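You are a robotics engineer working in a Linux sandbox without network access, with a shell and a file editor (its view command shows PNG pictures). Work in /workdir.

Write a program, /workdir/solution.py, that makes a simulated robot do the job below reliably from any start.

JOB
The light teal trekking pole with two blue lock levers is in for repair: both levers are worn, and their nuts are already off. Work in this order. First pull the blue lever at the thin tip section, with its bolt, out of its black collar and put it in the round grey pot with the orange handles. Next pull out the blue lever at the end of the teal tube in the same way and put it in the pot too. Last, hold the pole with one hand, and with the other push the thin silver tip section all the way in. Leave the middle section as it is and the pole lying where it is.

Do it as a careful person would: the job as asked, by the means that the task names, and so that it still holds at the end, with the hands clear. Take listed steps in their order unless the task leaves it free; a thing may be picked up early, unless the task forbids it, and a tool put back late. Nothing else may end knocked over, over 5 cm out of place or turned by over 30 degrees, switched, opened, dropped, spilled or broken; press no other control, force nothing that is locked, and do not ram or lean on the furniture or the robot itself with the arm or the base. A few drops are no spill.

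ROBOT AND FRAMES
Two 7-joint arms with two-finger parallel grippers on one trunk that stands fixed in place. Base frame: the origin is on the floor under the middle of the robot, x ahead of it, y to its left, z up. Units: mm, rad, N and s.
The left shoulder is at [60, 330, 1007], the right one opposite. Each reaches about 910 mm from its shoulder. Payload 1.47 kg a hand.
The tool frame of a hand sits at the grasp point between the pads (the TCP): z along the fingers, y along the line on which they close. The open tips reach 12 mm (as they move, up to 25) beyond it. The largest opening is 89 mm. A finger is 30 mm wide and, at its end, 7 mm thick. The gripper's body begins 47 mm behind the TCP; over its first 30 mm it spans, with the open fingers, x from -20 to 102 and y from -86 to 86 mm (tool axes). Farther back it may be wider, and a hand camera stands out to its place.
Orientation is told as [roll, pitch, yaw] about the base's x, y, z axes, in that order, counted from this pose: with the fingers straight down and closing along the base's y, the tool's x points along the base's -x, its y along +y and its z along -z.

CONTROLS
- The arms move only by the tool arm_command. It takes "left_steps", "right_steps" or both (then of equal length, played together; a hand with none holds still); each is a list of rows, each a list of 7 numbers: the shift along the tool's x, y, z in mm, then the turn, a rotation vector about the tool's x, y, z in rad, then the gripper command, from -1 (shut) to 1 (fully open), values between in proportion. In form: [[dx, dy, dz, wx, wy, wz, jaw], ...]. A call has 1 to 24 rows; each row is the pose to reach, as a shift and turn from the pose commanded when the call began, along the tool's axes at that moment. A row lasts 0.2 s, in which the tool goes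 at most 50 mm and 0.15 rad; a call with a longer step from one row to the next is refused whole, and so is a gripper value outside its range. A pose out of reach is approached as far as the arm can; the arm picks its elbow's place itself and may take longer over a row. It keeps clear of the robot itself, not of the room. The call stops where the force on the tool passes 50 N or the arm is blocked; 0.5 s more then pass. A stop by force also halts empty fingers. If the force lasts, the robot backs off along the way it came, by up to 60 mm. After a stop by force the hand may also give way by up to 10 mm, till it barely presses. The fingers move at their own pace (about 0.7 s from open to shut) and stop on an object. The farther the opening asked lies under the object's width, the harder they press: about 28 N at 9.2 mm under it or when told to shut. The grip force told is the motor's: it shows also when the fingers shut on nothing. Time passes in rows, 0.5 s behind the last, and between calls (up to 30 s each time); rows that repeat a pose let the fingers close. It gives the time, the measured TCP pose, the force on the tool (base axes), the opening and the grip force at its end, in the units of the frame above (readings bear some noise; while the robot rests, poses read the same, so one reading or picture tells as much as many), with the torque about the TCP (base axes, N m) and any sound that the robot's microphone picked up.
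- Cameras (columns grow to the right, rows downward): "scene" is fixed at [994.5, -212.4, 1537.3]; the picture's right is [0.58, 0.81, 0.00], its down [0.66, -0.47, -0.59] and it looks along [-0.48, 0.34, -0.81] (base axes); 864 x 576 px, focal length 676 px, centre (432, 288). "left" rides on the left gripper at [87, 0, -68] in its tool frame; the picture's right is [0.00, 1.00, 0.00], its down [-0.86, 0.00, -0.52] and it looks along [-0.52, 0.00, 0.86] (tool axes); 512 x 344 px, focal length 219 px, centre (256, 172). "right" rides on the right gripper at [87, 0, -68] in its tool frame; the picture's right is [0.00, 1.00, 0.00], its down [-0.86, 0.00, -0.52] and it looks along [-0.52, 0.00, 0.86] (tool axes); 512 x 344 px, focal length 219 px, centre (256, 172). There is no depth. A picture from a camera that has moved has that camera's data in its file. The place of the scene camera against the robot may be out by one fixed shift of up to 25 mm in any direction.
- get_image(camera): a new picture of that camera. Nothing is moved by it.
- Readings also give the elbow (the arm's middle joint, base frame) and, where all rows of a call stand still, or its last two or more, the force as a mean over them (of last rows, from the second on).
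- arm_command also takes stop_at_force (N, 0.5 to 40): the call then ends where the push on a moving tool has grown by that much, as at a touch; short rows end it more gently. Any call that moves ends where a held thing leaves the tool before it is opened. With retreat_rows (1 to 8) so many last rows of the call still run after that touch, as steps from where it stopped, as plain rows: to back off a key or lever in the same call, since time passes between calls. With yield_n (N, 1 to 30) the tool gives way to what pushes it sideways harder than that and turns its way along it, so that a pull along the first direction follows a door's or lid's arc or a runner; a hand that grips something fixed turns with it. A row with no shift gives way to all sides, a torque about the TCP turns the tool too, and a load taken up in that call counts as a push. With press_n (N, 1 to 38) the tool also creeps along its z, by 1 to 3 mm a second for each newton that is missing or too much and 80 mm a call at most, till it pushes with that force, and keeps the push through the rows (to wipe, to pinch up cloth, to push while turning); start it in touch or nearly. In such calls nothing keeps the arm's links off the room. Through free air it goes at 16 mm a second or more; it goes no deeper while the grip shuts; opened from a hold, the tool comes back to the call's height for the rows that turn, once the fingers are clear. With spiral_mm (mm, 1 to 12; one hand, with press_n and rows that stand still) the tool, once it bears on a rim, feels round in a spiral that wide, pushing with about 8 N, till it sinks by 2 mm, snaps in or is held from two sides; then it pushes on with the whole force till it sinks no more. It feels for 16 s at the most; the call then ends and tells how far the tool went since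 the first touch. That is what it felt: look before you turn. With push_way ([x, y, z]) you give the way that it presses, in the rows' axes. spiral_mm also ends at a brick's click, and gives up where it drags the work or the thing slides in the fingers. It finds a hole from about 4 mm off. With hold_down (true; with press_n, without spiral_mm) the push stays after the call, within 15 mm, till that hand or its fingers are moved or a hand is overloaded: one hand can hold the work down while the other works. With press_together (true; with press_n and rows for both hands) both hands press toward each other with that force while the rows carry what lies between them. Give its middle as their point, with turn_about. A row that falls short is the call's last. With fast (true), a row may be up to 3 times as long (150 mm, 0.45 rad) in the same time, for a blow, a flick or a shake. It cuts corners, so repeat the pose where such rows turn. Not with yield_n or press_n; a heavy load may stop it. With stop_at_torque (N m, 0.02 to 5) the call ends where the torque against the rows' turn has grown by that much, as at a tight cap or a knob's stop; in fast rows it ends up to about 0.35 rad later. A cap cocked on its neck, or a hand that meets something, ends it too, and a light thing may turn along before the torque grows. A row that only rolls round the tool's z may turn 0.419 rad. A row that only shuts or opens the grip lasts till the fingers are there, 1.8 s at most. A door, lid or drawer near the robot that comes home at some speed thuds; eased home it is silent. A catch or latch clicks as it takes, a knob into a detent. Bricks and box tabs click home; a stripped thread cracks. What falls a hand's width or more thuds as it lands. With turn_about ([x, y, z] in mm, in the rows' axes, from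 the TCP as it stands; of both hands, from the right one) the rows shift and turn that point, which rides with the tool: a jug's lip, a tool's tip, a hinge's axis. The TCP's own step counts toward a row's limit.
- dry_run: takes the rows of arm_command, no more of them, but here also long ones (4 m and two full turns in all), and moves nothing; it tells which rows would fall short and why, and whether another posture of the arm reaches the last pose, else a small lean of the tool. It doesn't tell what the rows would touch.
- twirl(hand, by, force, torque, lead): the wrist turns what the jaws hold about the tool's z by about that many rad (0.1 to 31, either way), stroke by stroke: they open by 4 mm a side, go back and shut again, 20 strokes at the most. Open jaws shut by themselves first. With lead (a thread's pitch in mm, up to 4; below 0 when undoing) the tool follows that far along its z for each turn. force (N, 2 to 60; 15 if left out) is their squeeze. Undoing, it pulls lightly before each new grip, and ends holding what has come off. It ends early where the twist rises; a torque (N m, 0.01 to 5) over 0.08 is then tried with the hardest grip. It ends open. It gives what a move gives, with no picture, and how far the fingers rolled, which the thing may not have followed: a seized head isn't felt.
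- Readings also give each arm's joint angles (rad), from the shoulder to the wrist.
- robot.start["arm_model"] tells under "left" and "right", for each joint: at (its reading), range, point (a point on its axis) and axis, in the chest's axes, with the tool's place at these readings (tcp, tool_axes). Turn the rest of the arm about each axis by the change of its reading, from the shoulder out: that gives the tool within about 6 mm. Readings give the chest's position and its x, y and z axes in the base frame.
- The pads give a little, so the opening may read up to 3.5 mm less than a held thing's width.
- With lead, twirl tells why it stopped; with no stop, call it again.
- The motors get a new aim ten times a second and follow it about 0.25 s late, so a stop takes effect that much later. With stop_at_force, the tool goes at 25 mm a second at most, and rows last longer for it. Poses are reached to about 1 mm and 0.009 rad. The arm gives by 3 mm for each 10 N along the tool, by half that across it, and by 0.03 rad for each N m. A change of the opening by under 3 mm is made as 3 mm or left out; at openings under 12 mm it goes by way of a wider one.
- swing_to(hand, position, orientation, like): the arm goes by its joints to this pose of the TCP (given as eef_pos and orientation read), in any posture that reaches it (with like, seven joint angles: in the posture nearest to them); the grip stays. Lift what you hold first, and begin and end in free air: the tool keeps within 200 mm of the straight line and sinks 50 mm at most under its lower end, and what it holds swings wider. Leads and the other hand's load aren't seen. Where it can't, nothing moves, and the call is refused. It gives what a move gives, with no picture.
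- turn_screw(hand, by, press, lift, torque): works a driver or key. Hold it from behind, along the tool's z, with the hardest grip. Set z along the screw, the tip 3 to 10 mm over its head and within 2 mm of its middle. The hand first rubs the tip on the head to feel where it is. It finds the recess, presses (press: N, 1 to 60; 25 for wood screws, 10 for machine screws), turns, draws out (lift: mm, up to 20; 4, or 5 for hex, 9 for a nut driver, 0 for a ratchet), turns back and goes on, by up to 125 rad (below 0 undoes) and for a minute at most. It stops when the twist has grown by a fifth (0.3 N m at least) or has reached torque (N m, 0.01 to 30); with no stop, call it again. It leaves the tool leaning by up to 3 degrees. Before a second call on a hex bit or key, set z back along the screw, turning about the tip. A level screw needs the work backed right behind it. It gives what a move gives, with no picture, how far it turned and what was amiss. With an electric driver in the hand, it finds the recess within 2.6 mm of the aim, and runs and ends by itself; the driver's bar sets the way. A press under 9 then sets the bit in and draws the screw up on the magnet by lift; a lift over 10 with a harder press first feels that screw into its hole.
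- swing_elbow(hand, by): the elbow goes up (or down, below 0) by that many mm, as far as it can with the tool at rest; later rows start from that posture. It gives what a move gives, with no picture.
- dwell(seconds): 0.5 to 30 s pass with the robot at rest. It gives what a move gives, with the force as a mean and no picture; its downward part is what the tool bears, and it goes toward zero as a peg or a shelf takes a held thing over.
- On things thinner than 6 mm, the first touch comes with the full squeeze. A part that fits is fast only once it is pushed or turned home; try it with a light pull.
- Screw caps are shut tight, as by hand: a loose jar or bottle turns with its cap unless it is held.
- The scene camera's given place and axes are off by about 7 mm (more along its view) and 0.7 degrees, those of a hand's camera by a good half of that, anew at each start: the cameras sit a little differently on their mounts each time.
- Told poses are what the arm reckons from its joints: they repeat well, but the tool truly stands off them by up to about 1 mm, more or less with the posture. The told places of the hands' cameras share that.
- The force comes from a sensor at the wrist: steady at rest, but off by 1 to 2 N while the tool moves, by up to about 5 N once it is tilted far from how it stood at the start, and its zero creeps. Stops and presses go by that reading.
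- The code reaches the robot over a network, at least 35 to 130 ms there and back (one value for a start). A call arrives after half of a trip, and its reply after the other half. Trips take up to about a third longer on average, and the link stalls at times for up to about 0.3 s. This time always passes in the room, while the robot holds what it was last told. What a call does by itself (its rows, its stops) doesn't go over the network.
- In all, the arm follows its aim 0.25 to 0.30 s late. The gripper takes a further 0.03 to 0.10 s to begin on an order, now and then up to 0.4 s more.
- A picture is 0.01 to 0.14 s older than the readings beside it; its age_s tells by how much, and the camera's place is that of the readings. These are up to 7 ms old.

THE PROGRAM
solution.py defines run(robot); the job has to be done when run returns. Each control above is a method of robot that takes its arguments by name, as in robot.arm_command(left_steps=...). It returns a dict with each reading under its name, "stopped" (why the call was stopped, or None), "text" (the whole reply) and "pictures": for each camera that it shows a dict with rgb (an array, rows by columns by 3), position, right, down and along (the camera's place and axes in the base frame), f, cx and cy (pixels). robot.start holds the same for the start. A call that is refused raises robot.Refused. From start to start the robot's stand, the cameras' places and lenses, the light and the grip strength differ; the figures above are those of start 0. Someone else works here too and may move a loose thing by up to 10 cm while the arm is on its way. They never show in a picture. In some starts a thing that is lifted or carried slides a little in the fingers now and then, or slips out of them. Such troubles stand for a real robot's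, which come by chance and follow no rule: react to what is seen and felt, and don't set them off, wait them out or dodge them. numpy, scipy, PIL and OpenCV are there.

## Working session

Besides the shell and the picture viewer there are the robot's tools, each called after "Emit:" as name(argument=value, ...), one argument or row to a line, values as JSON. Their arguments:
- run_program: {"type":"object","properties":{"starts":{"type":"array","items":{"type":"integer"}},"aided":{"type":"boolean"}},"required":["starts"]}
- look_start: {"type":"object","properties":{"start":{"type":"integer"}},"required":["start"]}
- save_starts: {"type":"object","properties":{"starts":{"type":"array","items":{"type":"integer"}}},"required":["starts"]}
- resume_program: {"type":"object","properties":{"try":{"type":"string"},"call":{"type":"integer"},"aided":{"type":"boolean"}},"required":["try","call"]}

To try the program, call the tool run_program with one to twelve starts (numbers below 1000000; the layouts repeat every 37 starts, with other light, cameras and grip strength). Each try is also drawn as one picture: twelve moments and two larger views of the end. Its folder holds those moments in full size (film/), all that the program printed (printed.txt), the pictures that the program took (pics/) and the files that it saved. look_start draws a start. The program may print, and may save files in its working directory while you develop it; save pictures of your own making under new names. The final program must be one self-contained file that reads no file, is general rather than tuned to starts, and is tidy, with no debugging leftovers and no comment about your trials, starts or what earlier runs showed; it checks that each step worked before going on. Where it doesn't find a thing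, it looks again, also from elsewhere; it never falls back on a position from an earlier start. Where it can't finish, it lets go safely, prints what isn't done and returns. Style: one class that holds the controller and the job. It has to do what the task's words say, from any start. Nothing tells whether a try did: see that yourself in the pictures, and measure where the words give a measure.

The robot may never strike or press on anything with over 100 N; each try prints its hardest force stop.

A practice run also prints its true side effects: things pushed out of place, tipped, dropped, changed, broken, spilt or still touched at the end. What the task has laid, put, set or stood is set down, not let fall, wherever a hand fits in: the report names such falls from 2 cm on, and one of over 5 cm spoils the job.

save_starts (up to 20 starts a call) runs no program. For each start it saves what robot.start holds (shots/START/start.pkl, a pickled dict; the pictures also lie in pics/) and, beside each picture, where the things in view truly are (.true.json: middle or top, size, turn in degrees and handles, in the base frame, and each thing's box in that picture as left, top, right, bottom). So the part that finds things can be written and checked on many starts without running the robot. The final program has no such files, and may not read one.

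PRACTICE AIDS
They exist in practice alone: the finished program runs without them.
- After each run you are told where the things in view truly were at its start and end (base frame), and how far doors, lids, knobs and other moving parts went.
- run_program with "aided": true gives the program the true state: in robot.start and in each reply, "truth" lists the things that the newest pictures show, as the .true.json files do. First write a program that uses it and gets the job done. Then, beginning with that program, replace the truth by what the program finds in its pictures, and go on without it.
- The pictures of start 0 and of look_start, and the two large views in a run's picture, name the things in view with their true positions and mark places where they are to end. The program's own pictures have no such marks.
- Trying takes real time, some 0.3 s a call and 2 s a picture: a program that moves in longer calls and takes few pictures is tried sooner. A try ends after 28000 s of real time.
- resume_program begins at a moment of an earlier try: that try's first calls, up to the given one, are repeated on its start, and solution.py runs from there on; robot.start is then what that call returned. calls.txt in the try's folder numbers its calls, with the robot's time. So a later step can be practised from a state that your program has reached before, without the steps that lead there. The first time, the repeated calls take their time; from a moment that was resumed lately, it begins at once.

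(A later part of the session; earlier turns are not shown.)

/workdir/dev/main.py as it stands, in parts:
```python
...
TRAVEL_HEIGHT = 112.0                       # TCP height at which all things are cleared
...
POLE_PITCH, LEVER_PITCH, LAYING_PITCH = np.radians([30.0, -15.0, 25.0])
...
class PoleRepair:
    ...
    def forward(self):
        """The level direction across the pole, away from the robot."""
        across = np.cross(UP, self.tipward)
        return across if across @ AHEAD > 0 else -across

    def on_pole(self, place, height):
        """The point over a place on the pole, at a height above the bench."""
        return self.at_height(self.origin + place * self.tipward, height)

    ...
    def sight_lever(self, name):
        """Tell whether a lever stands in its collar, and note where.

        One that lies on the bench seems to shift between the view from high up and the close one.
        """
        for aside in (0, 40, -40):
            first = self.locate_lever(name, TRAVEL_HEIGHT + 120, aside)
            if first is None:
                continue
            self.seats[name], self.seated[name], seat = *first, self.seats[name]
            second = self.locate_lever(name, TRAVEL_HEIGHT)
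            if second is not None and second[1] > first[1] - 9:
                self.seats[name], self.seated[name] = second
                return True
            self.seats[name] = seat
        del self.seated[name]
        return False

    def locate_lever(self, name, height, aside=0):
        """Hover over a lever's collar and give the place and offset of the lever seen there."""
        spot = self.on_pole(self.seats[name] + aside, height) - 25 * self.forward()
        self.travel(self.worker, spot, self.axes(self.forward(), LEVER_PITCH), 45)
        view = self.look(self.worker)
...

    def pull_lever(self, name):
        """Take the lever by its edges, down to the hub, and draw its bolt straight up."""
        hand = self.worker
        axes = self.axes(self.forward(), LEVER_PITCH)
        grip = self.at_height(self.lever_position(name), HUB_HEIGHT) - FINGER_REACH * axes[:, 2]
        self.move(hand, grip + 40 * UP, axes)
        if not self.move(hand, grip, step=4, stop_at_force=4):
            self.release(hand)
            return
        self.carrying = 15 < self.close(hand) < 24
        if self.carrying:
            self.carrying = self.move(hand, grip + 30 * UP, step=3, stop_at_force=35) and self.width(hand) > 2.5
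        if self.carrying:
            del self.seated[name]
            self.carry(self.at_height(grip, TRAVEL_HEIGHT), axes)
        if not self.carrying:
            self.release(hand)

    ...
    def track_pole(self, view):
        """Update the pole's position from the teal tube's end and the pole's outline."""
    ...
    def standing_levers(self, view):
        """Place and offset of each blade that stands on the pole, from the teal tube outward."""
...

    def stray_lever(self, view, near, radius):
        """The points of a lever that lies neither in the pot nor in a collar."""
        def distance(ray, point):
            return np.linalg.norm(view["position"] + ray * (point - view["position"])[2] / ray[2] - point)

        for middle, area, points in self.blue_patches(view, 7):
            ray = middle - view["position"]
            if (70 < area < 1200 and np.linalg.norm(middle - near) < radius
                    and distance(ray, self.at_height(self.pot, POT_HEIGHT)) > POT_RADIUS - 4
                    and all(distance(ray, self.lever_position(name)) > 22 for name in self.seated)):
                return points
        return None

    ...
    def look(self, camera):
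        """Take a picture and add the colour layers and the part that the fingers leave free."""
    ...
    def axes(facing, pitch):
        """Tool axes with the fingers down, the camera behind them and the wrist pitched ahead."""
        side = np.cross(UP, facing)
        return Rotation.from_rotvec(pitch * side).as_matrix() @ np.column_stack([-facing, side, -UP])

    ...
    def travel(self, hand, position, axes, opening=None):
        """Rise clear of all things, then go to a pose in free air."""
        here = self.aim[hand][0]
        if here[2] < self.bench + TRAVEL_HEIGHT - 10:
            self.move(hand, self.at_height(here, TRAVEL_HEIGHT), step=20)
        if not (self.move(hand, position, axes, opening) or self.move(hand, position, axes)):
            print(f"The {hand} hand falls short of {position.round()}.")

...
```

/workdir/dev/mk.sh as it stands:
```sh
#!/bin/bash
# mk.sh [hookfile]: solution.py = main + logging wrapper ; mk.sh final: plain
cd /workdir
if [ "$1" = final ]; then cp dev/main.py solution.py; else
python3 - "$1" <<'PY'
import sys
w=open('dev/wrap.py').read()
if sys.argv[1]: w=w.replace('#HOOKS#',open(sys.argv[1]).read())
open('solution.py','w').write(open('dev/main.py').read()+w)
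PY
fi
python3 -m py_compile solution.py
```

Emit:
run_program(
  starts=[2,8,4],
)

```text
start 2: the program ran to its end; ended at 281 s after 141 calls; force stops 0; side effects: pot was pushed out of place; picture: runs/015_start2/film.png
truly, at the start (base frame, mm): pole twelve middle section middle [720.0, 65.0, 722.0], slid to 80.0 (shut 0.0, open 340.0); camping pot middle [575.0, -19.0, 730.0], turned -90.0 degrees; number twelve trekking pole middle [717.0, 247.0, 729.0], turned -90.0 degrees; pole twelve lower section middle [720.0, -110.0, 721.0], slid to 150.0 (shut 0.0, open 330.0); outer pot handle middle [528.0, 47.0, 732.0], turned to 0.0 degrees (shut 0.0, open 115.0); inner pot handle middle [518.0, 29.0, 732.0], turned to 0.0 degrees (shut 0.0, open 115.0); cam pad middle [572.0, 22.0, 714.0], turned -48.0 degrees; spare thumb nut middle [548.0, -1.0, 714.0], turned -68.0 degrees; pole twelve upper thumb nut middle [535.0, -15.0, 714.0], turned -90.0 degrees; bare lock bolt middle [597.0, -12.0, 732.0], turned -90.0 degrees; white spare lever handle middle [561.0, -58.0, 722.0], turned to 110.0 degrees (shut 0.0, open 110.0); pole twelve lower thumb nut middle [545.0, -40.0, 714.0], turned -90.0 degrees; white spare lever middle [565.0, -45.0, 722.0], turned -79.0 degrees; lock collar middle [609.0, -6.0, 725.0], turned -90.0 degrees; pole twelve worn upper lever handle middle [699.0, 7.0, 742.0], turned to 110.0 degrees (shut 0.0, open 110.0); pole twelve worn lower lever handle middle [699.0, -114.0, 741.0], turned to 110.0 degrees (shut 0.0, open 110.0)
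truly, at the end (base frame, mm): pole twelve middle section middle [719.0, 65.0, 722.0], slid to 80.1 (shut 0.0, open 340.0); camping pot middle [574.0, 80.0, 730.0], turned -90.0 degrees; number twelve trekking pole middle [718.0, 248.0, 729.0], turned -91.0 degrees; pole twelve lower section middle [719.0, 40.0, 722.0], slid to 0.0 (shut 0.0, open 330.0); outer pot handle middle [527.0, 145.0, 732.0], turned to 0.0 degrees (shut 0.0, open 115.0); inner pot handle middle [517.0, 128.0, 732.0], turned to 0.0 degrees (shut 0.0, open 115.0); cam pad middle [571.0, 121.0, 714.0], turned -48.0 degrees; pole twelve worn lower lever handle middle [541.0, 103.0, 717.0], turned to 110.0 degrees (shut 0.0, open 110.0); spare thumb nut middle [549.0, 96.0, 714.0], turned -69.0 degrees; pole twelve upper thumb nut middle [532.0, 83.0, 714.0], turned -91.0 degrees; bare lock bolt middle [596.0, 86.0, 732.0], turned -90.0 degrees; lock collar middle [608.0, 93.0, 725.0], turned -90.0 degrees; pole twelve worn upper lever handle middle [571.0, 76.0, 717.0], turned to 110.0 degrees (shut 0.0, open 110.0); pole twelve lower thumb nut middle [544.0, 58.0, 714.0], turned -90.0 degrees; wrist strap middle [723.0, 465.0, 724.0]; white spare lever middle [564.0, 54.0, 722.0], turned -78.0 degrees
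truly, parts that move: pole twelve middle section slides from 0 (shut) to 340 (open) mm: 80 at the start, 80 to 80.1 on the way, 80.1 at the end; pole twelve lower section slides from 0 (shut) to 330 (open) mm: 150 at the start, -0 to 150 on the way, 0 at the end; outer pot handle turns from 0 (shut) to 115 (open) degrees: 0 at the start, 0 to 0 on the way, 0 at the end; inner pot handle turns from 0 (shut) to 115 (open) degrees: 0 at the start, 0 to 0 on the way, 0 at the end; white spare lever handle turns from 0 (shut) to 110 (open) degrees: 110 at the start, 110 to 110 on the way, 110 at the end; pole twelve worn upper lever handle turns from 0 (shut) to 110 (open) degrees: 110 at the start, 109.9 to 110 on the way, 110 at the end; pole twelve worn lower lever handle turns from 0 (shut) to 110 (open) degrees: 110 at the start, 109.9 to 110 on the way, 110 at the end; spares drawer slides from 0 (shut) to 300 (open) mm: 0 at the start, 0 to 0 on the way, 0 at the end
** SHIFT ('pot', (0, 100, 0))
Done: both levers are in the pot and the tip section is in.

start 8: the program ran to its end; ended at 220 s after 118 calls; force stops 0; side effects: pot was pushed out of place; picture: runs/015_start8/film.png
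truly, at the start (base frame, mm): pole twelve middle section middle [620.0, 65.0, 722.0], slid to 80.0 (shut 0.0, open 340.0); camping pot middle [475.0, -19.0, 730.0], turned -90.0 degrees; number twelve trekking pole middle [617.0, 247.0, 729.0], turned -90.0 degrees; pole twelve lower section middle [620.0, -110.0, 721.0], slid to 150.0 (shut 0.0, open 330.0); outer pot handle middle [428.0, 47.0, 732.0], turned to 0.0 degrees (shut 0.0, open 115.0); inner pot handle middle [418.0, 29.0, 732.0], turned to 0.0 degrees (shut 0.0, open 115.0); cam pad middle [472.0, 22.0, 714.0], turned -48.0 degrees; bare lock bolt middle [497.0, -12.0, 732.0], turned -90.0 degrees; spare thumb nut middle [448.0, -1.0, 714.0], turned -68.0 degrees; lock collar middle [509.0, -6.0, 725.0], turned -90.0 degrees; pole twelve upper thumb nut middle [435.0, -15.0, 714.0], turned -90.0 degrees; pole twelve worn upper lever handle middle [599.0, 7.0, 742.0], turned to 110.0 degrees (shut 0.0, open 110.0); pole twelve lower thumb nut middle [445.0, -40.0, 714.0], turned -90.0 degrees; white spare lever handle middle [461.0, -58.0, 722.0], turned to 110.0 degrees (shut 0.0, open 110.0); pole twelve worn lower lever handle middle [599.0, -114.0, 741.0], turned to 110.0 degrees (shut 0.0, open 110.0); tool drawer middle [512.0, 212.0, 593.0], slid to 0.0 (shut 0.0, open 300.0)
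truly, at the end (base frame, mm): pole twelve middle section middle [620.0, 65.0, 722.0], slid to 79.9 (shut 0.0, open 340.0); worn lower lock lever middle [505.0, -154.0, 717.0], turned -80.0 degrees; camping pot middle [476.0, -119.0, 730.0], turned -90.0 degrees; number twelve trekking pole middle [618.0, 248.0, 729.0], turned -90.0 degrees; worn upper lock lever middle [488.0, -137.0, 717.0], turned -85.0 degrees; pole twelve lower section middle [621.0, 41.0, 722.0], slid to 0.0 (shut 0.0, open 330.0); white spare lever handle middle [462.0, -159.0, 722.0], turned to 110.0 degrees (shut 0.0, open 110.0); white spare lever middle [465.0, -145.0, 722.0], turned -79.0 degrees; pole twelve worn lower lever handle middle [518.0, -152.0, 717.0], turned to 110.0 degrees (shut 0.0, open 110.0); pole twelve lower thumb nut middle [446.0, -140.0, 714.0], turned -90.0 degrees; pole twelve worn upper lever handle middle [501.0, -136.0, 719.0], turned to 110.0 degrees (shut 0.0, open 110.0); bare lock bolt middle [497.0, -111.0, 732.0], turned -89.0 degrees; wrist strap middle [623.0, 465.0, 724.0]; pole twelve upper thumb nut middle [436.0, -114.0, 714.0], turned -90.0 degrees; lock collar middle [509.0, -105.0, 725.0], turned -89.0 degrees; spare thumb nut middle [449.0, -100.0, 714.0], turned -68.0 degrees
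truly, parts that move: pole twelve middle section slides from 0 (shut) to 340 (open) mm: 80 at the start, 79.7 to 80 on the way, 79.9 at the end; pole twelve lower section slides from 0 (shut) to 330 (open) mm: 150 at the start, -0 to 150 on the way, 0 at the end; outer pot handle turns from 0 (shut) to 115 (open) degrees: 0 at the start, 0 to 0 on the way, 0 at the end; inner pot handle turns from 0 (shut) to 115 (open) degrees: 0 at the start, 0 to 0 on the way, 0 at the end; pole twelve worn upper lever handle turns from 0 (shut) to 110 (open) degrees: 110 at the start, 109.1 to 110 on the way, 110 at the end; white spare lever handle turns from 0 (shut) to 110 (open) degrees: 110 at the start, 110 to 110 on the way, 110 at the end; pole twelve worn lower lever handle turns from 0 (shut) to 110 (open) degrees: 110 at the start, 110 to 110 on the way, 110 at the end; tool drawer slides from 0 (shut) to 300 (open) mm: 0 at the start, 0 to 0 on the way, 0 at the end
** SHIFT ('pot', (0, -100, 0))
Done: both levers are in the pot and the tip section is in.

start 4: the program ran to its end; ended at 365 s after 179 calls; force stops 0; side effects: pot was pushed out of place; picture: runs/015_start4/film.png
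truly, at the start (base frame, mm): pole twelve middle section middle [670.0, 65.0, 722.0], slid to 80.0 (shut 0.0, open 340.0); camping pot middle [525.0, -19.0, 730.0], turned -90.0 degrees; number twelve trekking pole middle [667.0, 247.0, 729.0], turned -90.0 degrees; pole twelve lower section middle [670.0, -110.0, 721.0], slid to 150.0 (shut 0.0, open 330.0); outer pot handle middle [478.0, 47.0, 732.0], turned to 0.0 degrees (shut 0.0, open 115.0); inner pot handle middle [468.0, 29.0, 732.0], turned to 0.0 degrees (shut 0.0, open 115.0); cam pad middle [522.0, 22.0, 714.0], turned -48.0 degrees; bare lock bolt middle [547.0, -12.0, 732.0], turned -90.0 degrees; lock collar middle [559.0, -6.0, 725.0], turned -90.0 degrees; pole twelve worn upper lever handle middle [649.0, 7.0, 742.0], turned to 110.0 degrees (shut 0.0, open 110.0); white spare lever handle middle [511.0, -58.0, 722.0], turned to 110.0 degrees (shut 0.0, open 110.0); spare thumb nut middle [498.0, -1.0, 714.0], turned -68.0 degrees; pole twelve lower thumb nut middle [495.0, -40.0, 714.0], turned -90.0 degrees; pole twelve upper thumb nut middle [485.0, -15.0, 714.0], turned -90.0 degrees; pole twelve worn lower lever handle middle [649.0, -114.0, 741.0], turned to 110.0 degrees (shut 0.0, open 110.0); tool drawer middle [562.0, 212.0, 593.0], slid to 0.0 (shut 0.0, open 300.0)
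truly, at the end (base frame, mm): pole twelve middle section middle [664.0, 64.0, 722.0], slid to 80.9 (shut 0.0, open 340.0); worn lower lock lever middle [535.0, 107.0, 718.0], turned -132.0 degrees; camping pot middle [565.0, 69.0, 730.0], turned -94.0 degrees; number twelve trekking pole middle [659.0, 248.0, 728.0], turned -90.0 degrees; pole twelve lower section middle [665.0, -111.0, 722.0], slid to 150.0 (shut 0.0, open 330.0); outer pot handle middle [522.0, 137.0, 732.0], turned to 0.0 degrees (shut 0.0, open 115.0); inner pot handle middle [511.0, 120.0, 732.0], turned to 0.0 degrees (shut 0.0, open 115.0); wrist strap middle [663.0, 465.0, 724.0]; cam pad middle [564.0, 110.0, 714.0], turned -52.0 degrees; pole twelve worn lower lever handle middle [545.0, 97.0, 717.0], turned to 110.0 degrees (shut 0.0, open 110.0); spare thumb nut middle [538.0, 83.0, 714.0], turned -68.0 degrees; pole twelve upper thumb nut middle [525.0, 74.0, 714.0], turned -93.0 degrees; bare lock bolt middle [587.0, 74.0, 732.0], turned -93.0 degrees; lock collar middle [599.0, 80.0, 725.0], turned -93.0 degrees; pole twelve lower thumb nut middle [534.0, 49.0, 714.0], turned -94.0 degrees; spares drawer middle [562.0, -325.0, 593.0], slid to 0.0 (shut 0.0, open 300.0)
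truly, parts that move: pole twelve middle section slides from 0 (shut) to 340 (open) mm: 80 at the start, 80 to 80.9 on the way, 80.9 at the end; pole twelve lower section slides from 0 (shut) to 330 (open) mm: 150 at the start, 150 to 150 on the way, 150 at the end; outer pot handle turns from 0 (shut) to 115 (open) degrees: 0 at the start, 0 to 0 on the way, 0 at the end; inner pot handle turns from 0 (shut) to 115 (open) degrees: 0 at the start, 0 to 0 on the way, 0 at the end; pole twelve worn upper lever handle turns from 0 (shut) to 110 (open) degrees: 110 at the start, 108.1 to 110 on the way, 110 at the end; white spare lever handle turns from 0 (shut) to 110 (open) degrees: 110 at the start, 110 to 110 on the way, 110 at the end; pole twelve worn lower lever handle turns from 0 (shut) to 110 (open) degrees: 110 at the start, 109.9 to 110 on the way, 110 at the end; tool drawer slides from 0 (shut) to 300 (open) mm: 0 at the start, 0 to 0 on the way, 0 at the end
** SHIFT ('pot', (45, 85, 0))
Stopped: the upper lever did not get into the pot. Not done: the teal tube's lever into the pot; pushing the tip section in
```

```bash
cd /workdir && awk '/SHIFT done/{f=1} f' runs/015_start4/log.txt | grep -v "give_way\|look(\|track_pole\|release(" | cut -c1-175 | sed -n 1,110p
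```

```text
** SHIFT done
remove_lever(lower) -> None
  hold_pole(-140.0,18.0) -> None
    move(left,[670.5 180.3 819.8],R[ 0. 30. 90.],48) -> True | t64 at [670.8, 180.7, 819.9] F[-0.4, -0.1, -0.4] w48.4 
    grip_at(left,[669.8 175.1 721.8],R[ 0. 30. 90.],48) -> 18.0
      move(left,[669.8 175.1 819.8],R[ 0. 30. 90.],48) -> True | t66 at [669.9, 175.8, 819.8] F[-0.6, 0.2, -0.4] w48.4 
      move(left,[669.8 175.1 750.5])step=5 stop_at_force=4 -> True | t70 at [669.8, 176.3, 750.7] F[-0.4, 0.0, -0.1] w48.4 
      move(left,[669.8 175.1 711.5])step=2 stop_at_force=2.5 -> False | t72 at [670.6, 176.1, 735.4] F[-0.1, 0.1, 0.2] w48.4 stopped in row 10 (left hand): the force on the to
      move(left,[669.8 175.1 738.4]) -> True | t74 at [669.2, 175.0, 738.1] F[-0.5, 0.1, -0.4] w48.4 
      move(left)opening=0 contact=True -> True | t76 at [669.2, 175.0, 738.2] F[-0.3, 0.2, -0.3] w18.0 
  sight_lever(lower) -> True
    locate_lever(lower,232.0,0) -> (148.8,-23.0)
      move(right,[ 646.1 -105.9  939.7],R[  0. -15.   0.],45) -> True | t78 at [645.6, -105.1, 938.7] F[-0.3, -0.6, 0.5] w44.8 
    locate_lever(lower,112.0) -> (149.3,-22.7)
      move(right,[ 645.8 -112.5  819.7],R[  0. -15.  -0.],45) -> True | t81 at [645.9, -112.8, 819.1] F[0.1, -0.4, 0.3] w44.8 
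  pull_lever(lower) -> None
    move(right,[ 641.  -113.9  800.3],R[  0. -15.  -1.]) -> True | t82 at [640.8, -114.3, 799.9] F[-0.1, -0.4, 0.4] w44.8 
    move(right,[ 641.  -113.9  760.3])step=4 stop_at_force=4 -> True | t86 at [641.5, -114.8, 759.8] F[-0.1, -0.4, 0.6] w44.8 
    move(right)opening=0 contact=True -> True | t87 at [641.4, -114.4, 760.1] F[-0.2, -0.3, 0.8] w19.6 
    move(right,[ 641.  -113.9  790.3])step=3 stop_at_force=35 -> True | t91 at [640.7, -114.2, 790.0] F[-0.1, -0.7, 0.3] w19.2 heard: pop
    move(right,[ 641.  -113.9  819.7],R[  0. -15.  -1.])step=20 -> True | t92 at [640.6, -114.1, 819.0] F[0.0, -0.3, 0.1] w19.2 
  lay_in_pot(True) -> True
    sight_pot() -> view
      move(right,[578.2 -21.5 829. ],R[ 0. 10.  0.])step=20 -> True | t95 at [577.4, -22.4, 827.8] F[0.0, 0.3, 0.1] w19.2 
      find_pot(view)near=[523.  -21.5 711.8] -> True | pot [568.   62.5 711.7]
        park(left) -> None
            move(left)opening=38.0 -> True | t96 at [669.0, 175.0, 738.2] F[-0.2, -0.1, -0.3] w37.6 
            move(left,[669.8 175.1 819.7])step=15 -> True | t99 at [669.3, 174.7, 819.6] F[-0.5, -0.2, -0.3] w37.6 
          move(left,[565.  252.6 893.7]) -> True | t101 at [564.0, 252.1, 893.3] F[-0.4, 0.1, -0.3] w37.6 
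          move(left,[460.2 330.1 967.7],R[0. 0. 0.],89.0) -> True | t105 at [459.5, 329.6, 967.3] F[0.0, -0.2, 0.0] w88.8 
      move(right,[602.   62.5 836.7],R[0. 0. 0.])step=20 -> True | t107 at [602.4, 62.6, 836.7] F[-0.1, 0.1, 0.1] w19.2 
      find_pot(view)near=[568.   62.5 711.7] -> True | pot [569.5  64.  711.7]
    clear_spot(view,True) -> ([545.5  88.  819.7],R[  0.  25. -37.])
    move(right,[545.5  88.  819.7],R[  0.  25. -37.])step=20 -> True | t110 at [545.9, 88.3, 819.7] F[0.4, 0.4, -0.4] w19.2 
    find_pot(view)near=[569.5  64.  711.7] -> False | pot [569.5  64.  711.7]
    sight_pot() -> view
      move(right,[603.5  64.  836.7],R[0. 0. 0.])step=20 -> True | t113 at [604.2, 64.1, 836.5] F[-0.2, 0.2, 0.3] w18.8 
      find_pot(view)near=[569.5  64.  711.7] -> True | pot [569.5  64.  711.7]
    clear_spot(view,True) -> ([545.5  88.  819.7],R[  0.  25. -37.])
    move(right,[545.5  88.  819.7],R[  0.  25. -37.])step=20 -> True | t116 at [546.2, 88.0, 819.0] F[0.4, 0.2, -0.6] w18.8 
    move(right,[545.5  88.  726.7])step=2 stop_at_force=2.5 -> False | t124 at [546.5, 87.6, 756.8] F[0.1, 0.1, 0.3] w18.8 stopped in row 13 (right hand): the force on the too
      move(right)opening=25.8 -> True | t126 at [546.5, 87.6, 756.6] F[0.3, 0.4, -0.3] w26.0 
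      move(right,[546.5  87.6 819.7])step=15 -> True | t128 at [546.5, 88.6, 819.9] F[0.1, 0.3, -0.5] w26.0 
  pot_has_gained_lever() -> True | area 570
    sight_pot() -> view
      move(right,[603.5  64.  836.7],R[0. 0. 0.],45) -> True | t131 at [603.1, 64.5, 836.6] F[-0.4, 0.2, -0.1] w44.8 
      find_pot(view)near=[569.5  64.  711.7] -> True | pot [571.   64.  711.7]
remove_lever(upper)
  hold_pole(-140.0,18.0) -> None
      park(right) -> None
        move(right,[ 531.8 -133.   902.2]) -> True | t133 at [530.6, -132.4, 902.0] F[0.0, -0.2, 0.3] w44.8 
        move(right,[ 460.2 -329.9  967.7],R[0. 0. 0.],89.0) -> True | t136 at [457.8, -329.0, 967.3] F[-0.1, -0.1, 0.3] w88.8 
    move(left,[674.2 175.  819.7],R[ 0. 30. 89.],48) -> True | t140 at [673.4, 175.1, 819.4] F[-0.4, -0.1, -0.3] w47.6 
    grip_at(left,[669.  174.6 721.7],R[-0. 30. 90.],48) -> 18.0
      move(left,[669.  174.6 819.7],R[-0. 30. 90.],48) -> True | t141 at [668.2, 174.0, 819.6] F[-0.5, 0.0, -0.2] w47.6 
      move(left,[669.  174.6 750.4])step=5 stop_at_force=4 -> True | t146 at [668.4, 174.1, 750.0] F[-0.2, 0.0, -0.2] w47.6 
      move(left,[669.  174.6 711.4])step=2 stop_at_force=2.5 -> False | t148 at [668.9, 174.3, 735.5] F[-0.3, -0.1, 0.1] w47.6 stopped in row 9 (left hand): the force on the t
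      move(left,[669.  174.6 738.5]) -> True | t149 at [668.8, 174.2, 738.3] F[-0.4, -0.2, -0.3] w47.6 
      move(left)opening=0 contact=True -> True | t151 at [668.8, 174.2, 738.3] F[-0.3, 0.0, -0.4] w18.0 
  sight_lever(upper) -> False
    locate_lever(upper,232.0,0) -> (25.7,-22.9)
      move(right,[645.   11.6 939.8],R[ -0. -15.   0.],45) -> True | t154 at [645.5, 11.8, 940.3] F[0.2, -0.4, 0.4] w45.2 
    locate_lever(upper,112.0) -> None
      move(right,[645.6   8.3 819.8],R[  0. -15.  -0.],45) -> True | t157 at [645.9, 8.6, 820.2] F[-0.1, -0.6, 0.3] w45.2 
    locate_lever(upper,232.0,40) -> (26.2,-22.9)
      move(right,[645.1  12.9 939.8],R[  0. -15.  -0.],45) -> True | t159 at [645.3, 12.6, 940.3] F[-0.1, -0.2, 0.4] w45.2 
    locate_lever(upper,112.0) -> None
      move(right,[645.6   8.  819.8],R[ -0. -15.  -0.],45) -> True | t161 at [646.3, 8.5, 820.1] F[-0.1, -0.8, 0.3] w45.2 
    locate_lever(upper,232.0,-40) -> (25.4,-23.2)
      move(right,[646.   93.1 939.8],R[  0. -15.  -1.],45) -> True | t163 at [646.4, 92.8, 940.4] F[-0.3, -0.2, 0.3] w45.2 
    locate_lever(upper,112.0) -> None
      move(right,[645.1   9.3 819.8],R[  0. -15.  -0.],45) -> True | t165 at [645.7, 8.8, 820.0] F[-0.4, -0.7, 0.5] w45.2 
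  fetch_stray_lever(upper) -> True
    find_stray_lever(upper) -> (view,pts[658.4   9.2 714.8])
        park(left) -> None
            move(left)opening=38.0 -> True | t167 at [668.7, 174.3, 738.3] F[-0.4, -0.1, -0.3] w37.6 
            move(left,[669.  174.6 819.8])step=15 -> True | t170 at [668.9, 174.3, 819.5] F[-0.3, 0.0, -0.4] w37.6 
          move(left,[564.6 252.3 893.8]) -> True | t172 at [564.0, 252.3, 893.5] F[-0.3, 0.0, -0.1] w37.6 
          move(left,[460.2 330.1 967.8],R[0. 0. 0.],89.0) -> True | t176 at [460.2, 329.9, 967.0] F[0.2, -0.2, 0.0] w88.8 
      move(right,[613.3  58.7 945.1],R[  0. -10.   0.],45) -> True | t178 at [613.5, 58.8, 945.9] F[-0.1, -0.4, 0.3] w45.2 
      stray_lever(view,[620.6  58.7 707.8],260) -> pts[664.7   1.6 714.8]
      move(right,[688.9   1.6 858.6],R[  0. -10.   0.],45) -> True | t180 at [689.7, 1.3, 858.9] F[-0.1, -0.3, 0.2] w45.2 
      stray_lever(view,[664.7   1.6 714.8],40) -> pts[658.4   9.2 714.8]
    park(left) -> None
    slide_lever([658.4   9.2 739.3],R[  0.   0. -80.],[-25.  -43.3  -0. ]) -> None
      move(right,[658.4   9.2 819.8],R[  0.   0. -80.],0) -> True | t184 at [659.4, 9.3, 820.1] F[0.1, 0.1, 0.3] w0.0 
      move(right,[658.4   9.2 756.3])step=5 stop_at_force=4 -> False | t187 at [659.5, 9.3, 759.1] F[0.3, 0.5, 0.9] w0.0 stopped in row 15 (right hand): the force on the tool 
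      move(right,[659.5   9.3 819.8])step=15 -> True | t189 at [659.0, 9.2, 819.5] F[-0.3, -0.1, -0.2] w0.0 
  fetch_stray_lever(upper) -> True
    find_stray_lever(upper) -> (view,pts[658.8   9.4 714.8])
      move(right,[613.3  58.7 945.1],R[  0. -10.   0.],45) -> True | t193 at [613.0, 58.6, 945.1] F[-0.4, -0.3, 0.4] w45.2 
      stray_lever(view,[620.6  58.7 707.8],260) -> pts[664.4   1.1 714.8]
      move(right,[688.6   1.1 858.6],R[  0. -10.   0.],45) -> True | t195 at [688.8, 0.8, 857.7] F[-0.1, 0.2, 0.1] w45.2 
      stray_lever(view,[664.4   1.1 714.8],40) -> pts[658.8   9.4 714.8]
    park(left) -> None
    slide_lever([658.8   9.4 739.3],R[   0.    0. -100.],[-25.  -43.3  -0. ]) -> None
      move(right,[658.8   9.4 819.8],R[   0.    0. -100.],0) -> True | t200 at [658.6, 9.2, 819.5] F[0.2, 0.1, 0.4] w0.0 
      move(right,[658.8   9.4 756.3])step=5 stop_at_force=4 -> False | t203 at [658.7, 9.8, 759.3] F[-0.1, 0.1, 1.0] w0.0 stopped in row 14 (right hand): the force on the tool
      move(right,[658.7   9.8 819.8])step=15 -> True | t205 at [658.5, 9.5, 819.5] F[0.1, -0.3, 0.1] w0.0 
  fetch_stray_lever(upper) -> True
    find_stray_lever(upper) -> (view,pts[658.3   9.2 714.8])
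      move(right,[613.3  58.7 945.1],R[  0. -10.   0.],45) -> True | t210 at [613.4, 58.5, 945.2] F[0.0, -0.2, -0.1] w44.4 
      stray_lever(view,[620.6  58.7 707.8],260) -> pts[665.1   1.4 714.8]
      move(right,[689.3   1.4 858.6],R[  0. -10.   0.],45) -> True | t212 at [689.3, 1.2, 858.2] F[-0.2, 0.0, 0.1] w44.4 
      stray_lever(view,[665.1   1.4 714.8],40) -> pts[658.3   9.2 714.8]
    park(left) -> None
    slide_lever([658.3   9.2 739.3],R[   0.    0. -100.],[-25.  -43.3  -0. ]) -> None
      move(right,[658.3   9.2 819.8],R[   0.    0. -100.],0) -> True | t216 at [658.2, 9.5, 819.9] F[0.1, 0.3, 0.1] w0.0 
      move(right,[658.3   9.2 756.3])step=5 stop_at_force=4 -> False | t219 at [657.9, 9.2, 759.3] F[0.0, 0.1, 1.0] w0.0 stopped in row 14 (right hand): the force on the tool 
      move(right,[657.9   9.2 819.8])step=15 -> True | t222 at [658.1, 8.8, 819.4] F[-0.1, 0.1, -0.1] w0.0 
```

View /workdir/runs/015_start4/film.png

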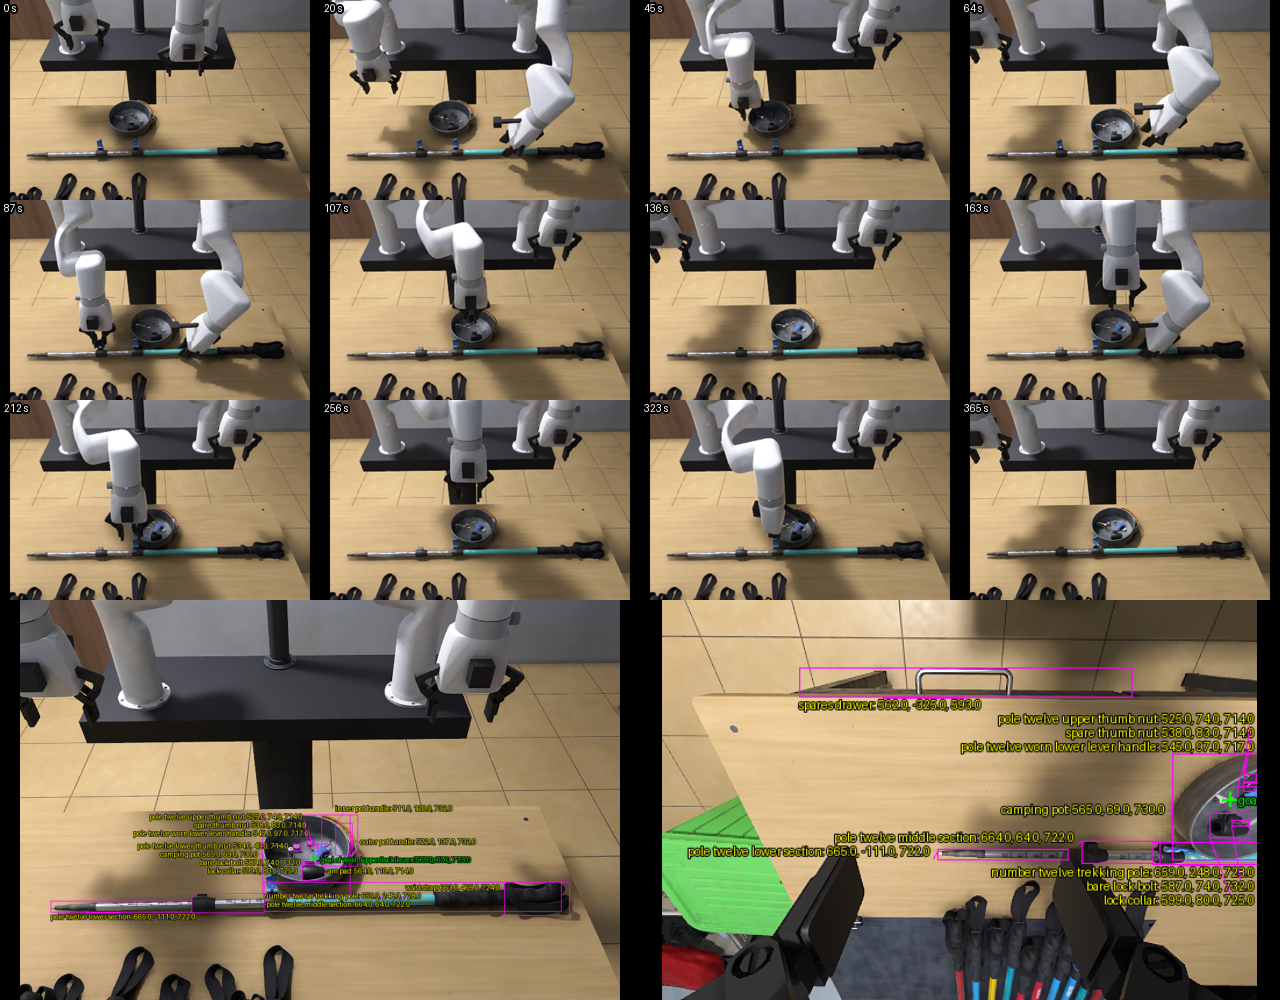

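```bash
cd /workdir && grep -n "sight_lever(upper)" -A28 runs/015_start4/log.txt | grep "look(\|track_pole\|locate" | cut -c1-170
```

```text
138-    locate_lever(upper,232.0,0) -> (25.7,-22.9)
140-      look(right) -> view #17
141-      track_pole(view) -> True | o[670.7  33.8 721.8] dir-6 bench 707.8 seats {'upper': 23, 'lower': 149}
142-    locate_lever(upper,112.0) -> None
144-      look(right) -> view #18
145-      track_pole(view) -> True | o[670.6  75.6 721.8] dir-8 bench 707.8 seats {'upper': 26, 'lower': 149}
146-    locate_lever(upper,232.0,40) -> (26.2,-22.9)
148-      look(right) -> view #19
149-      track_pole(view) -> True | o[670.7  34.1 721.8] dir-6 bench 707.8 seats {'upper': 23, 'lower': 149}
150-    locate_lever(upper,112.0) -> None
152-      look(right) -> view #20
153-      track_pole(view) -> True | o[670.8  75.7 721.8] dir-11 bench 707.8 seats {'upper': 26, 'lower': 149}
154-    locate_lever(upper,232.0,-40) -> (25.4,-23.2)
156-      look(right) -> view #21
157-      track_pole(view) -> True | o[670.3  34.6 721.8] dir-6 bench 707.8 seats {'upper': 23, 'lower': 149}
158-    locate_lever(upper,112.0) -> None
160-      look(right) -> view #22
161-      track_pole(view) -> True | o[670.5  76.3 721.8] dir-12 bench 707.8 seats {'upper': 25, 'lower': 149}
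```

```bash
cd /workdir && python3 - <<'E'
s=open('dev/main.py').read()
old=s[s.index("        for aside in (0, 40, -40):\n            first"):s.index("    def pull_lever")]
new='''        for aside in (0, 40, -40):
            view = self.look_at_collar(name, TRAVEL_HEIGHT + 120, aside)
            self.track_pole(view)
            first = self.lever_near(view, self.seats[name])
            second = first and self.lever_near(self.look_at_collar(name, TRAVEL_HEIGHT), first[0])
            if second and second[1] > first[1] - 9:
                self.seats[name], self.seated[name] = second
                return True
        del self.seated[name]
        return False

    def look_at_collar(self, name, height, aside=0):
        spot = self.on_pole(self.seats[name] + aside, height) - 25 * self.forward()
        self.travel(self.worker, spot, self.axes(self.forward(), LEVER_PITCH), 45)
        return self.look(self.worker)

'''
s=s.replace(old,new)
s=s.replace('''    def stray_lever(self, view, near, radius):''','''    def lever_near(self, view, place):
        return next((lever for lever in self.standing_levers(view) if abs(lever[0] - place) < 30), None)

    def stray_lever(self, view, near, radius):''')
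open('dev/main.py','w').write(s)
E
sed -i "s/locate_lever/lever_near/" dev/wrap.py
(cat dev/h_move.py; echo "SCEN = lambda self: [('pole',(0,90,0),0),('pole',(20,-95,0),8),('pot',(45,85,0))][_scn(self,3)]") > dev/h_tmp.py; dev/mk.sh dev/h_tmp.py
```

```text
(no output)
```

Emit:
run_program(
  starts=[3,8,4],
)

```text
start 3: the program ran to its end; ended at 216 s after 113 calls; force stops 0; side effects: pole strap was pushed out of place; picture: runs/016_start3/film.png
truly, at the start (base frame, mm): pole twelve middle section middle [620.0, 65.0, 722.0], slid to 80.0 (shut 0.0, open 340.0); camping pot middle [475.0, -19.0, 730.0], turned -90.0 degrees; number twelve trekking pole middle [617.0, 247.0, 729.0], turned -90.0 degrees; pole twelve lower section middle [620.0, -110.0, 721.0], slid to 150.0 (shut 0.0, open 330.0); white spare lever handle middle [461.0, -58.0, 722.0], turned to 110.0 degrees (shut 0.0, open 110.0); bare lock bolt middle [497.0, -12.0, 732.0], turned -90.0 degrees; pole twelve worn lower lever handle middle [599.0, -114.0, 741.0], turned to 110.0 degrees (shut 0.0, open 110.0); pole twelve lower thumb nut middle [445.0, -40.0, 714.0], turned -90.0 degrees; outer pot handle middle [428.0, 47.0, 732.0], turned to 0.0 degrees (shut 0.0, open 115.0); pole twelve upper thumb nut middle [435.0, -15.0, 714.0], turned -90.0 degrees; lock collar middle [509.0, -6.0, 725.0], turned -90.0 degrees; inner pot handle middle [418.0, 29.0, 732.0], turned to 0.0 degrees (shut 0.0, open 115.0); spare thumb nut middle [448.0, -1.0, 714.0], turned -68.0 degrees; cam pad middle [472.0, 22.0, 714.0], turned -48.0 degrees; pole twelve worn upper lever handle middle [599.0, 7.0, 742.0], turned to 110.0 degrees (shut 0.0, open 110.0); wrist strap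 middle [737.0, -205.0, 715.0]
truly, at the end (base frame, mm): pole twelve middle section middle [616.0, 153.0, 722.0], slid to 81.4 (shut 0.0, open 340.0); worn lower lock lever middle [457.0, -1.0, 718.0], turned -130.0 degrees; camping pot middle [475.0, -19.0, 730.0], turned -90.0 degrees; number twelve trekking pole middle [616.0, 337.0, 728.0], turned -91.0 degrees; worn upper lock lever middle [483.0, -39.0, 718.0], turned -150.0 degrees; pole twelve lower section middle [616.0, 128.0, 722.0], slid to 0.0 (shut 0.0, open 330.0); white spare lever handle middle [461.0, -58.0, 722.0], turned to 110.0 degrees (shut 0.0, open 110.0); outer pot handle middle [428.0, 47.0, 732.0], turned to 0.0 degrees (shut 0.0, open 115.0); wrist strap middle [623.0, 554.0, 723.0]; white spare lever middle [465.0, -45.0, 722.0], turned -79.0 degrees; pole twelve worn upper lever handle middle [490.0, -51.0, 717.0], turned to 110.0 degrees (shut 0.0, open 110.0); spares drawer middle [512.0, -325.0, 593.0], slid to 0.0 (shut 0.0, open 300.0); pole twelve lower thumb nut middle [445.0, -40.0, 714.0], turned -90.0 degrees; inner pot handle middle [418.0, 29.0, 732.0], turned to 0.0 degrees (shut 0.0, open 115.0); bare lock bolt middle [497.0, -12.0, 732.0], turned -88.0 degrees; wrist strap middle [737.0, -205.0, 715.0]
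truly, parts that move: pole twelve middle section slides from 0 (shut) to 340 (open) mm: 80 at the start, 80 to 81.6 on the way, 81.4 at the end; pole twelve lower section slides from 0 (shut) to 330 (open) mm: 150 at the start, -0 to 150 on the way, 0 at the end; white spare lever handle turns from 0 (shut) to 110 (open) degrees: 110 at the start, 110 to 110 on the way, 110 at the end; pole twelve worn lower lever handle turns from 0 (shut) to 110 (open) degrees: 110 at the start, 109.9 to 110 on the way, 110 at the end; outer pot handle turns from 0 (shut) to 115 (open) degrees: 0 at the start, 0 to 0 on the way, 0 at the end; inner pot handle turns from 0 (shut) to 115 (open) degrees: 0 at the start, 0 to 0 on the way, 0 at the end; pole twelve worn upper lever handle turns from 0 (shut) to 110 (open) degrees: 110 at the start, 109.7 to 110 on the way, 110 at the end; spares drawer slides from 0 (shut) to 300 (open) mm: 0 at the start, 0 to 0 on the way, 0 at the end
** SHIFT ('pole', (0, 90, 0), 0)
Done: both levers are in the pot and the tip section is in.

start 8: the program ran to its end; ended at 250 s after 127 calls; force stops 0; side effects: pole strap was pushed out of place; picture: runs/016_start8/film.png
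truly, at the start (base frame, mm): pole twelve middle section middle [620.0, 65.0, 722.0], slid to 80.0 (shut 0.0, open 340.0); camping pot middle [475.0, -19.0, 730.0], turned -90.0 degrees; number twelve trekking pole middle [617.0, 247.0, 729.0], turned -90.0 degrees; pole twelve lower section middle [620.0, -110.0, 721.0], slid to 150.0 (shut 0.0, open 330.0); outer pot handle middle [428.0, 47.0, 732.0], turned to 0.0 degrees (shut 0.0, open 115.0); inner pot handle middle [418.0, 29.0, 732.0], turned to 0.0 degrees (shut 0.0, open 115.0); cam pad middle [472.0, 22.0, 714.0], turned -48.0 degrees; bare lock bolt middle [497.0, -12.0, 732.0], turned -90.0 degrees; spare thumb nut middle [448.0, -1.0, 714.0], turned -68.0 degrees; lock collar middle [509.0, -6.0, 725.0], turned -90.0 degrees; pole twelve upper thumb nut middle [435.0, -15.0, 714.0], turned -90.0 degrees; pole twelve worn upper lever handle middle [599.0, 7.0, 742.0], turned to 110.0 degrees (shut 0.0, open 110.0); pole twelve lower thumb nut middle [445.0, -40.0, 714.0], turned -90.0 degrees; white spare lever handle middle [461.0, -58.0, 722.0], turned to 110.0 degrees (shut 0.0, open 110.0); pole twelve worn lower lever handle middle [599.0, -114.0, 741.0], turned to 110.0 degrees (shut 0.0, open 110.0); tool drawer middle [512.0, 212.0, 593.0], slid to 0.0 (shut 0.0, open 300.0)
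truly, at the end (base frame, mm): pole twelve middle section middle [655.0, -24.0, 722.0], slid to 77.1 (shut 0.0, open 340.0); camping pot middle [475.0, -19.0, 730.0], turned -90.0 degrees; number twelve trekking pole middle [630.0, 154.0, 729.0], turned -83.0 degrees; pole twelve lower section middle [659.0, -49.0, 722.0], slid to 0.0 (shut 0.0, open 330.0); wrist strap middle [607.0, 370.0, 724.0]; white spare lever handle middle [461.0, -58.0, 722.0], turned to 110.0 degrees (shut 0.0, open 110.0); outer pot handle middle [428.0, 47.0, 732.0], turned to 0.0 degrees (shut 0.0, open 115.0); white spare lever middle [465.0, -45.0, 722.0], turned -79.0 degrees; pole twelve worn upper lever handle middle [505.0, -50.0, 719.0], turned to 110.0 degrees (shut 0.0, open 110.0); spares drawer middle [512.0, -325.0, 593.0], slid to 0.0 (shut 0.0, open 300.0); inner pot handle middle [418.0, 29.0, 732.0], turned to 0.0 degrees (shut 0.0, open 115.0); pole twelve lower thumb nut middle [445.0, -40.0, 714.0], turned -90.0 degrees; pole twelve worn lower lever handle middle [517.0, -36.0, 717.0], turned to 109.9 degrees (shut 0.0, open 110.0); wrist strap middle [737.0, -205.0, 715.0]; cam pad middle [472.0, 22.0, 714.0], turned -48.0 degrees; bare lock bolt middle [497.0, -8.0, 732.0], turned -88.0 degrees
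truly, parts that move: pole twelve middle section slides from 0 (shut) to 340 (open) mm: 80 at the start, 76.5 to 80 on the way, 77.1 at the end; pole twelve lower section slides from 0 (shut) to 330 (open) mm: 150 at the start, -0 to 150 on the way, 0 at the end; outer pot handle turns from 0 (shut) to 115 (open) degrees: 0 at the start, 0 to 0 on the way, 0 at the end; inner pot handle turns from 0 (shut) to 115 (open) degrees: 0 at the start, 0 to 0 on the way, 0 at the end; pole twelve worn upper lever handle turns from 0 (shut) to 110 (open) degrees: 110 at the start, 110 to 110 on the way, 110 at the end; white spare lever handle turns from 0 (shut) to 110 (open) degrees: 110 at the start, 110 to 110 on the way, 110 at the end; pole twelve worn lower lever handle turns from 0 (shut) to 110 (open) degrees: 110 at the start, 109.9 to 110 on the way, 109.9 at the end; tool drawer slides from 0 (shut) to 300 (open) mm: 0 at the start, 0 to 0 on the way, 0 at the end
** SHIFT ('pole', (20, -95, 0), 8)
Done: both levers are in the pot and the tip section is in.

start 4: the program ran to its end; ended at 285 s after 168 calls; force stops 0; side effects: pot was pushed out of place; picture: runs/016_start4/film.png
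truly, at the start (base frame, mm): pole twelve middle section middle [670.0, 65.0, 722.0], slid to 80.0 (shut 0.0, open 340.0); camping pot middle [525.0, -19.0, 730.0], turned -90.0 degrees; number twelve trekking pole middle [667.0, 247.0, 729.0], turned -90.0 degrees; pole twelve lower section middle [670.0, -110.0, 721.0], slid to 150.0 (shut 0.0, open 330.0); outer pot handle middle [478.0, 47.0, 732.0], turned to 0.0 degrees (shut 0.0, open 115.0); inner pot handle middle [468.0, 29.0, 732.0], turned to 0.0 degrees (shut 0.0, open 115.0); cam pad middle [522.0, 22.0, 714.0], turned -48.0 degrees; bare lock bolt middle [547.0, -12.0, 732.0], turned -90.0 degrees; lock collar middle [559.0, -6.0, 725.0], turned -90.0 degrees; pole twelve worn upper lever handle middle [649.0, 7.0, 742.0], turned to 110.0 degrees (shut 0.0, open 110.0); white spare lever handle middle [511.0, -58.0, 722.0], turned to 110.0 degrees (shut 0.0, open 110.0); spare thumb nut middle [498.0, -1.0, 714.0], turned -68.0 degrees; pole twelve lower thumb nut middle [495.0, -40.0, 714.0], turned -90.0 degrees; pole twelve upper thumb nut middle [485.0, -15.0, 714.0], turned -90.0 degrees; pole twelve worn lower lever handle middle [649.0, -114.0, 741.0], turned to 110.0 degrees (shut 0.0, open 110.0); tool drawer middle [562.0, 212.0, 593.0], slid to 0.0 (shut 0.0, open 300.0)
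truly, at the end (base frame, mm): pole twelve middle section middle [671.0, 64.0, 722.0], slid to 80.4 (shut 0.0, open 340.0); worn lower lock lever middle [544.0, 101.0, 718.0], turned -141.0 degrees; camping pot middle [574.0, 65.0, 730.0], turned -89.0 degrees; number twelve trekking pole middle [667.0, 247.0, 729.0], turned -90.0 degrees; pole twelve lower section middle [671.0, -110.0, 721.0], slid to 150.0 (shut 0.0, open 330.0); outer pot handle middle [525.0, 129.0, 732.0], turned to 0.0 degrees (shut 0.0, open 115.0); inner pot handle middle [516.0, 111.0, 732.0], turned to 0.0 degrees (shut 0.0, open 115.0); wrist strap middle [670.0, 465.0, 724.0]; cam pad middle [569.0, 105.0, 714.0], turned -45.0 degrees; pole twelve worn lower lever handle middle [552.0, 91.0, 717.0], turned to 110.0 degrees (shut 0.0, open 110.0); spare thumb nut middle [547.0, 77.0, 714.0], turned -71.0 degrees; bare lock bolt middle [594.0, 72.0, 732.0], turned -89.0 degrees; pole twelve upper thumb nut middle [533.0, 66.0, 714.0], turned -89.0 degrees; lock collar middle [606.0, 79.0, 725.0], turned -89.0 degrees; spares drawer middle [562.0, -325.0, 593.0], slid to 0.0 (shut 0.0, open 300.0); pole twelve lower thumb nut middle [544.0, 42.0, 714.0], turned -88.0 degrees
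truly, parts that move: pole twelve middle section slides from 0 (shut) to 340 (open) mm: 80 at the start, 80 to 80.4 on the way, 80.4 at the end; pole twelve lower section slides from 0 (shut) to 330 (open) mm: 150 at the start, 150 to 150 on the way, 150 at the end; outer pot handle turns from 0 (shut) to 115 (open) degrees: 0 at the start, 0 to 0 on the way, 0 at the end; inner pot handle turns from 0 (shut) to 115 (open) degrees: 0 at the start, 0 to 0 on the way, 0 at the end; pole twelve worn upper lever handle turns from 0 (shut) to 110 (open) degrees: 110 at the start, 110 to 110 on the way, 110 at the end; white spare lever handle turns from 0 (shut) to 110 (open) degrees: 110 at the start, 110 to 110 on the way, 110 at the end; pole twelve worn lower lever handle turns from 0 (shut) to 110 (open) degrees: 110 at the start, 109.9 to 110 on the way, 110 at the end; tool drawer slides from 0 (shut) to 300 (open) mm: 0 at the start, 0 to 0 on the way, 0 at the end
** SHIFT ('pot', (45, 85, 0))
Stopped: the upper lever did not get into the pot. Not done: the teal tube's lever into the pot; pushing the tip section in
```

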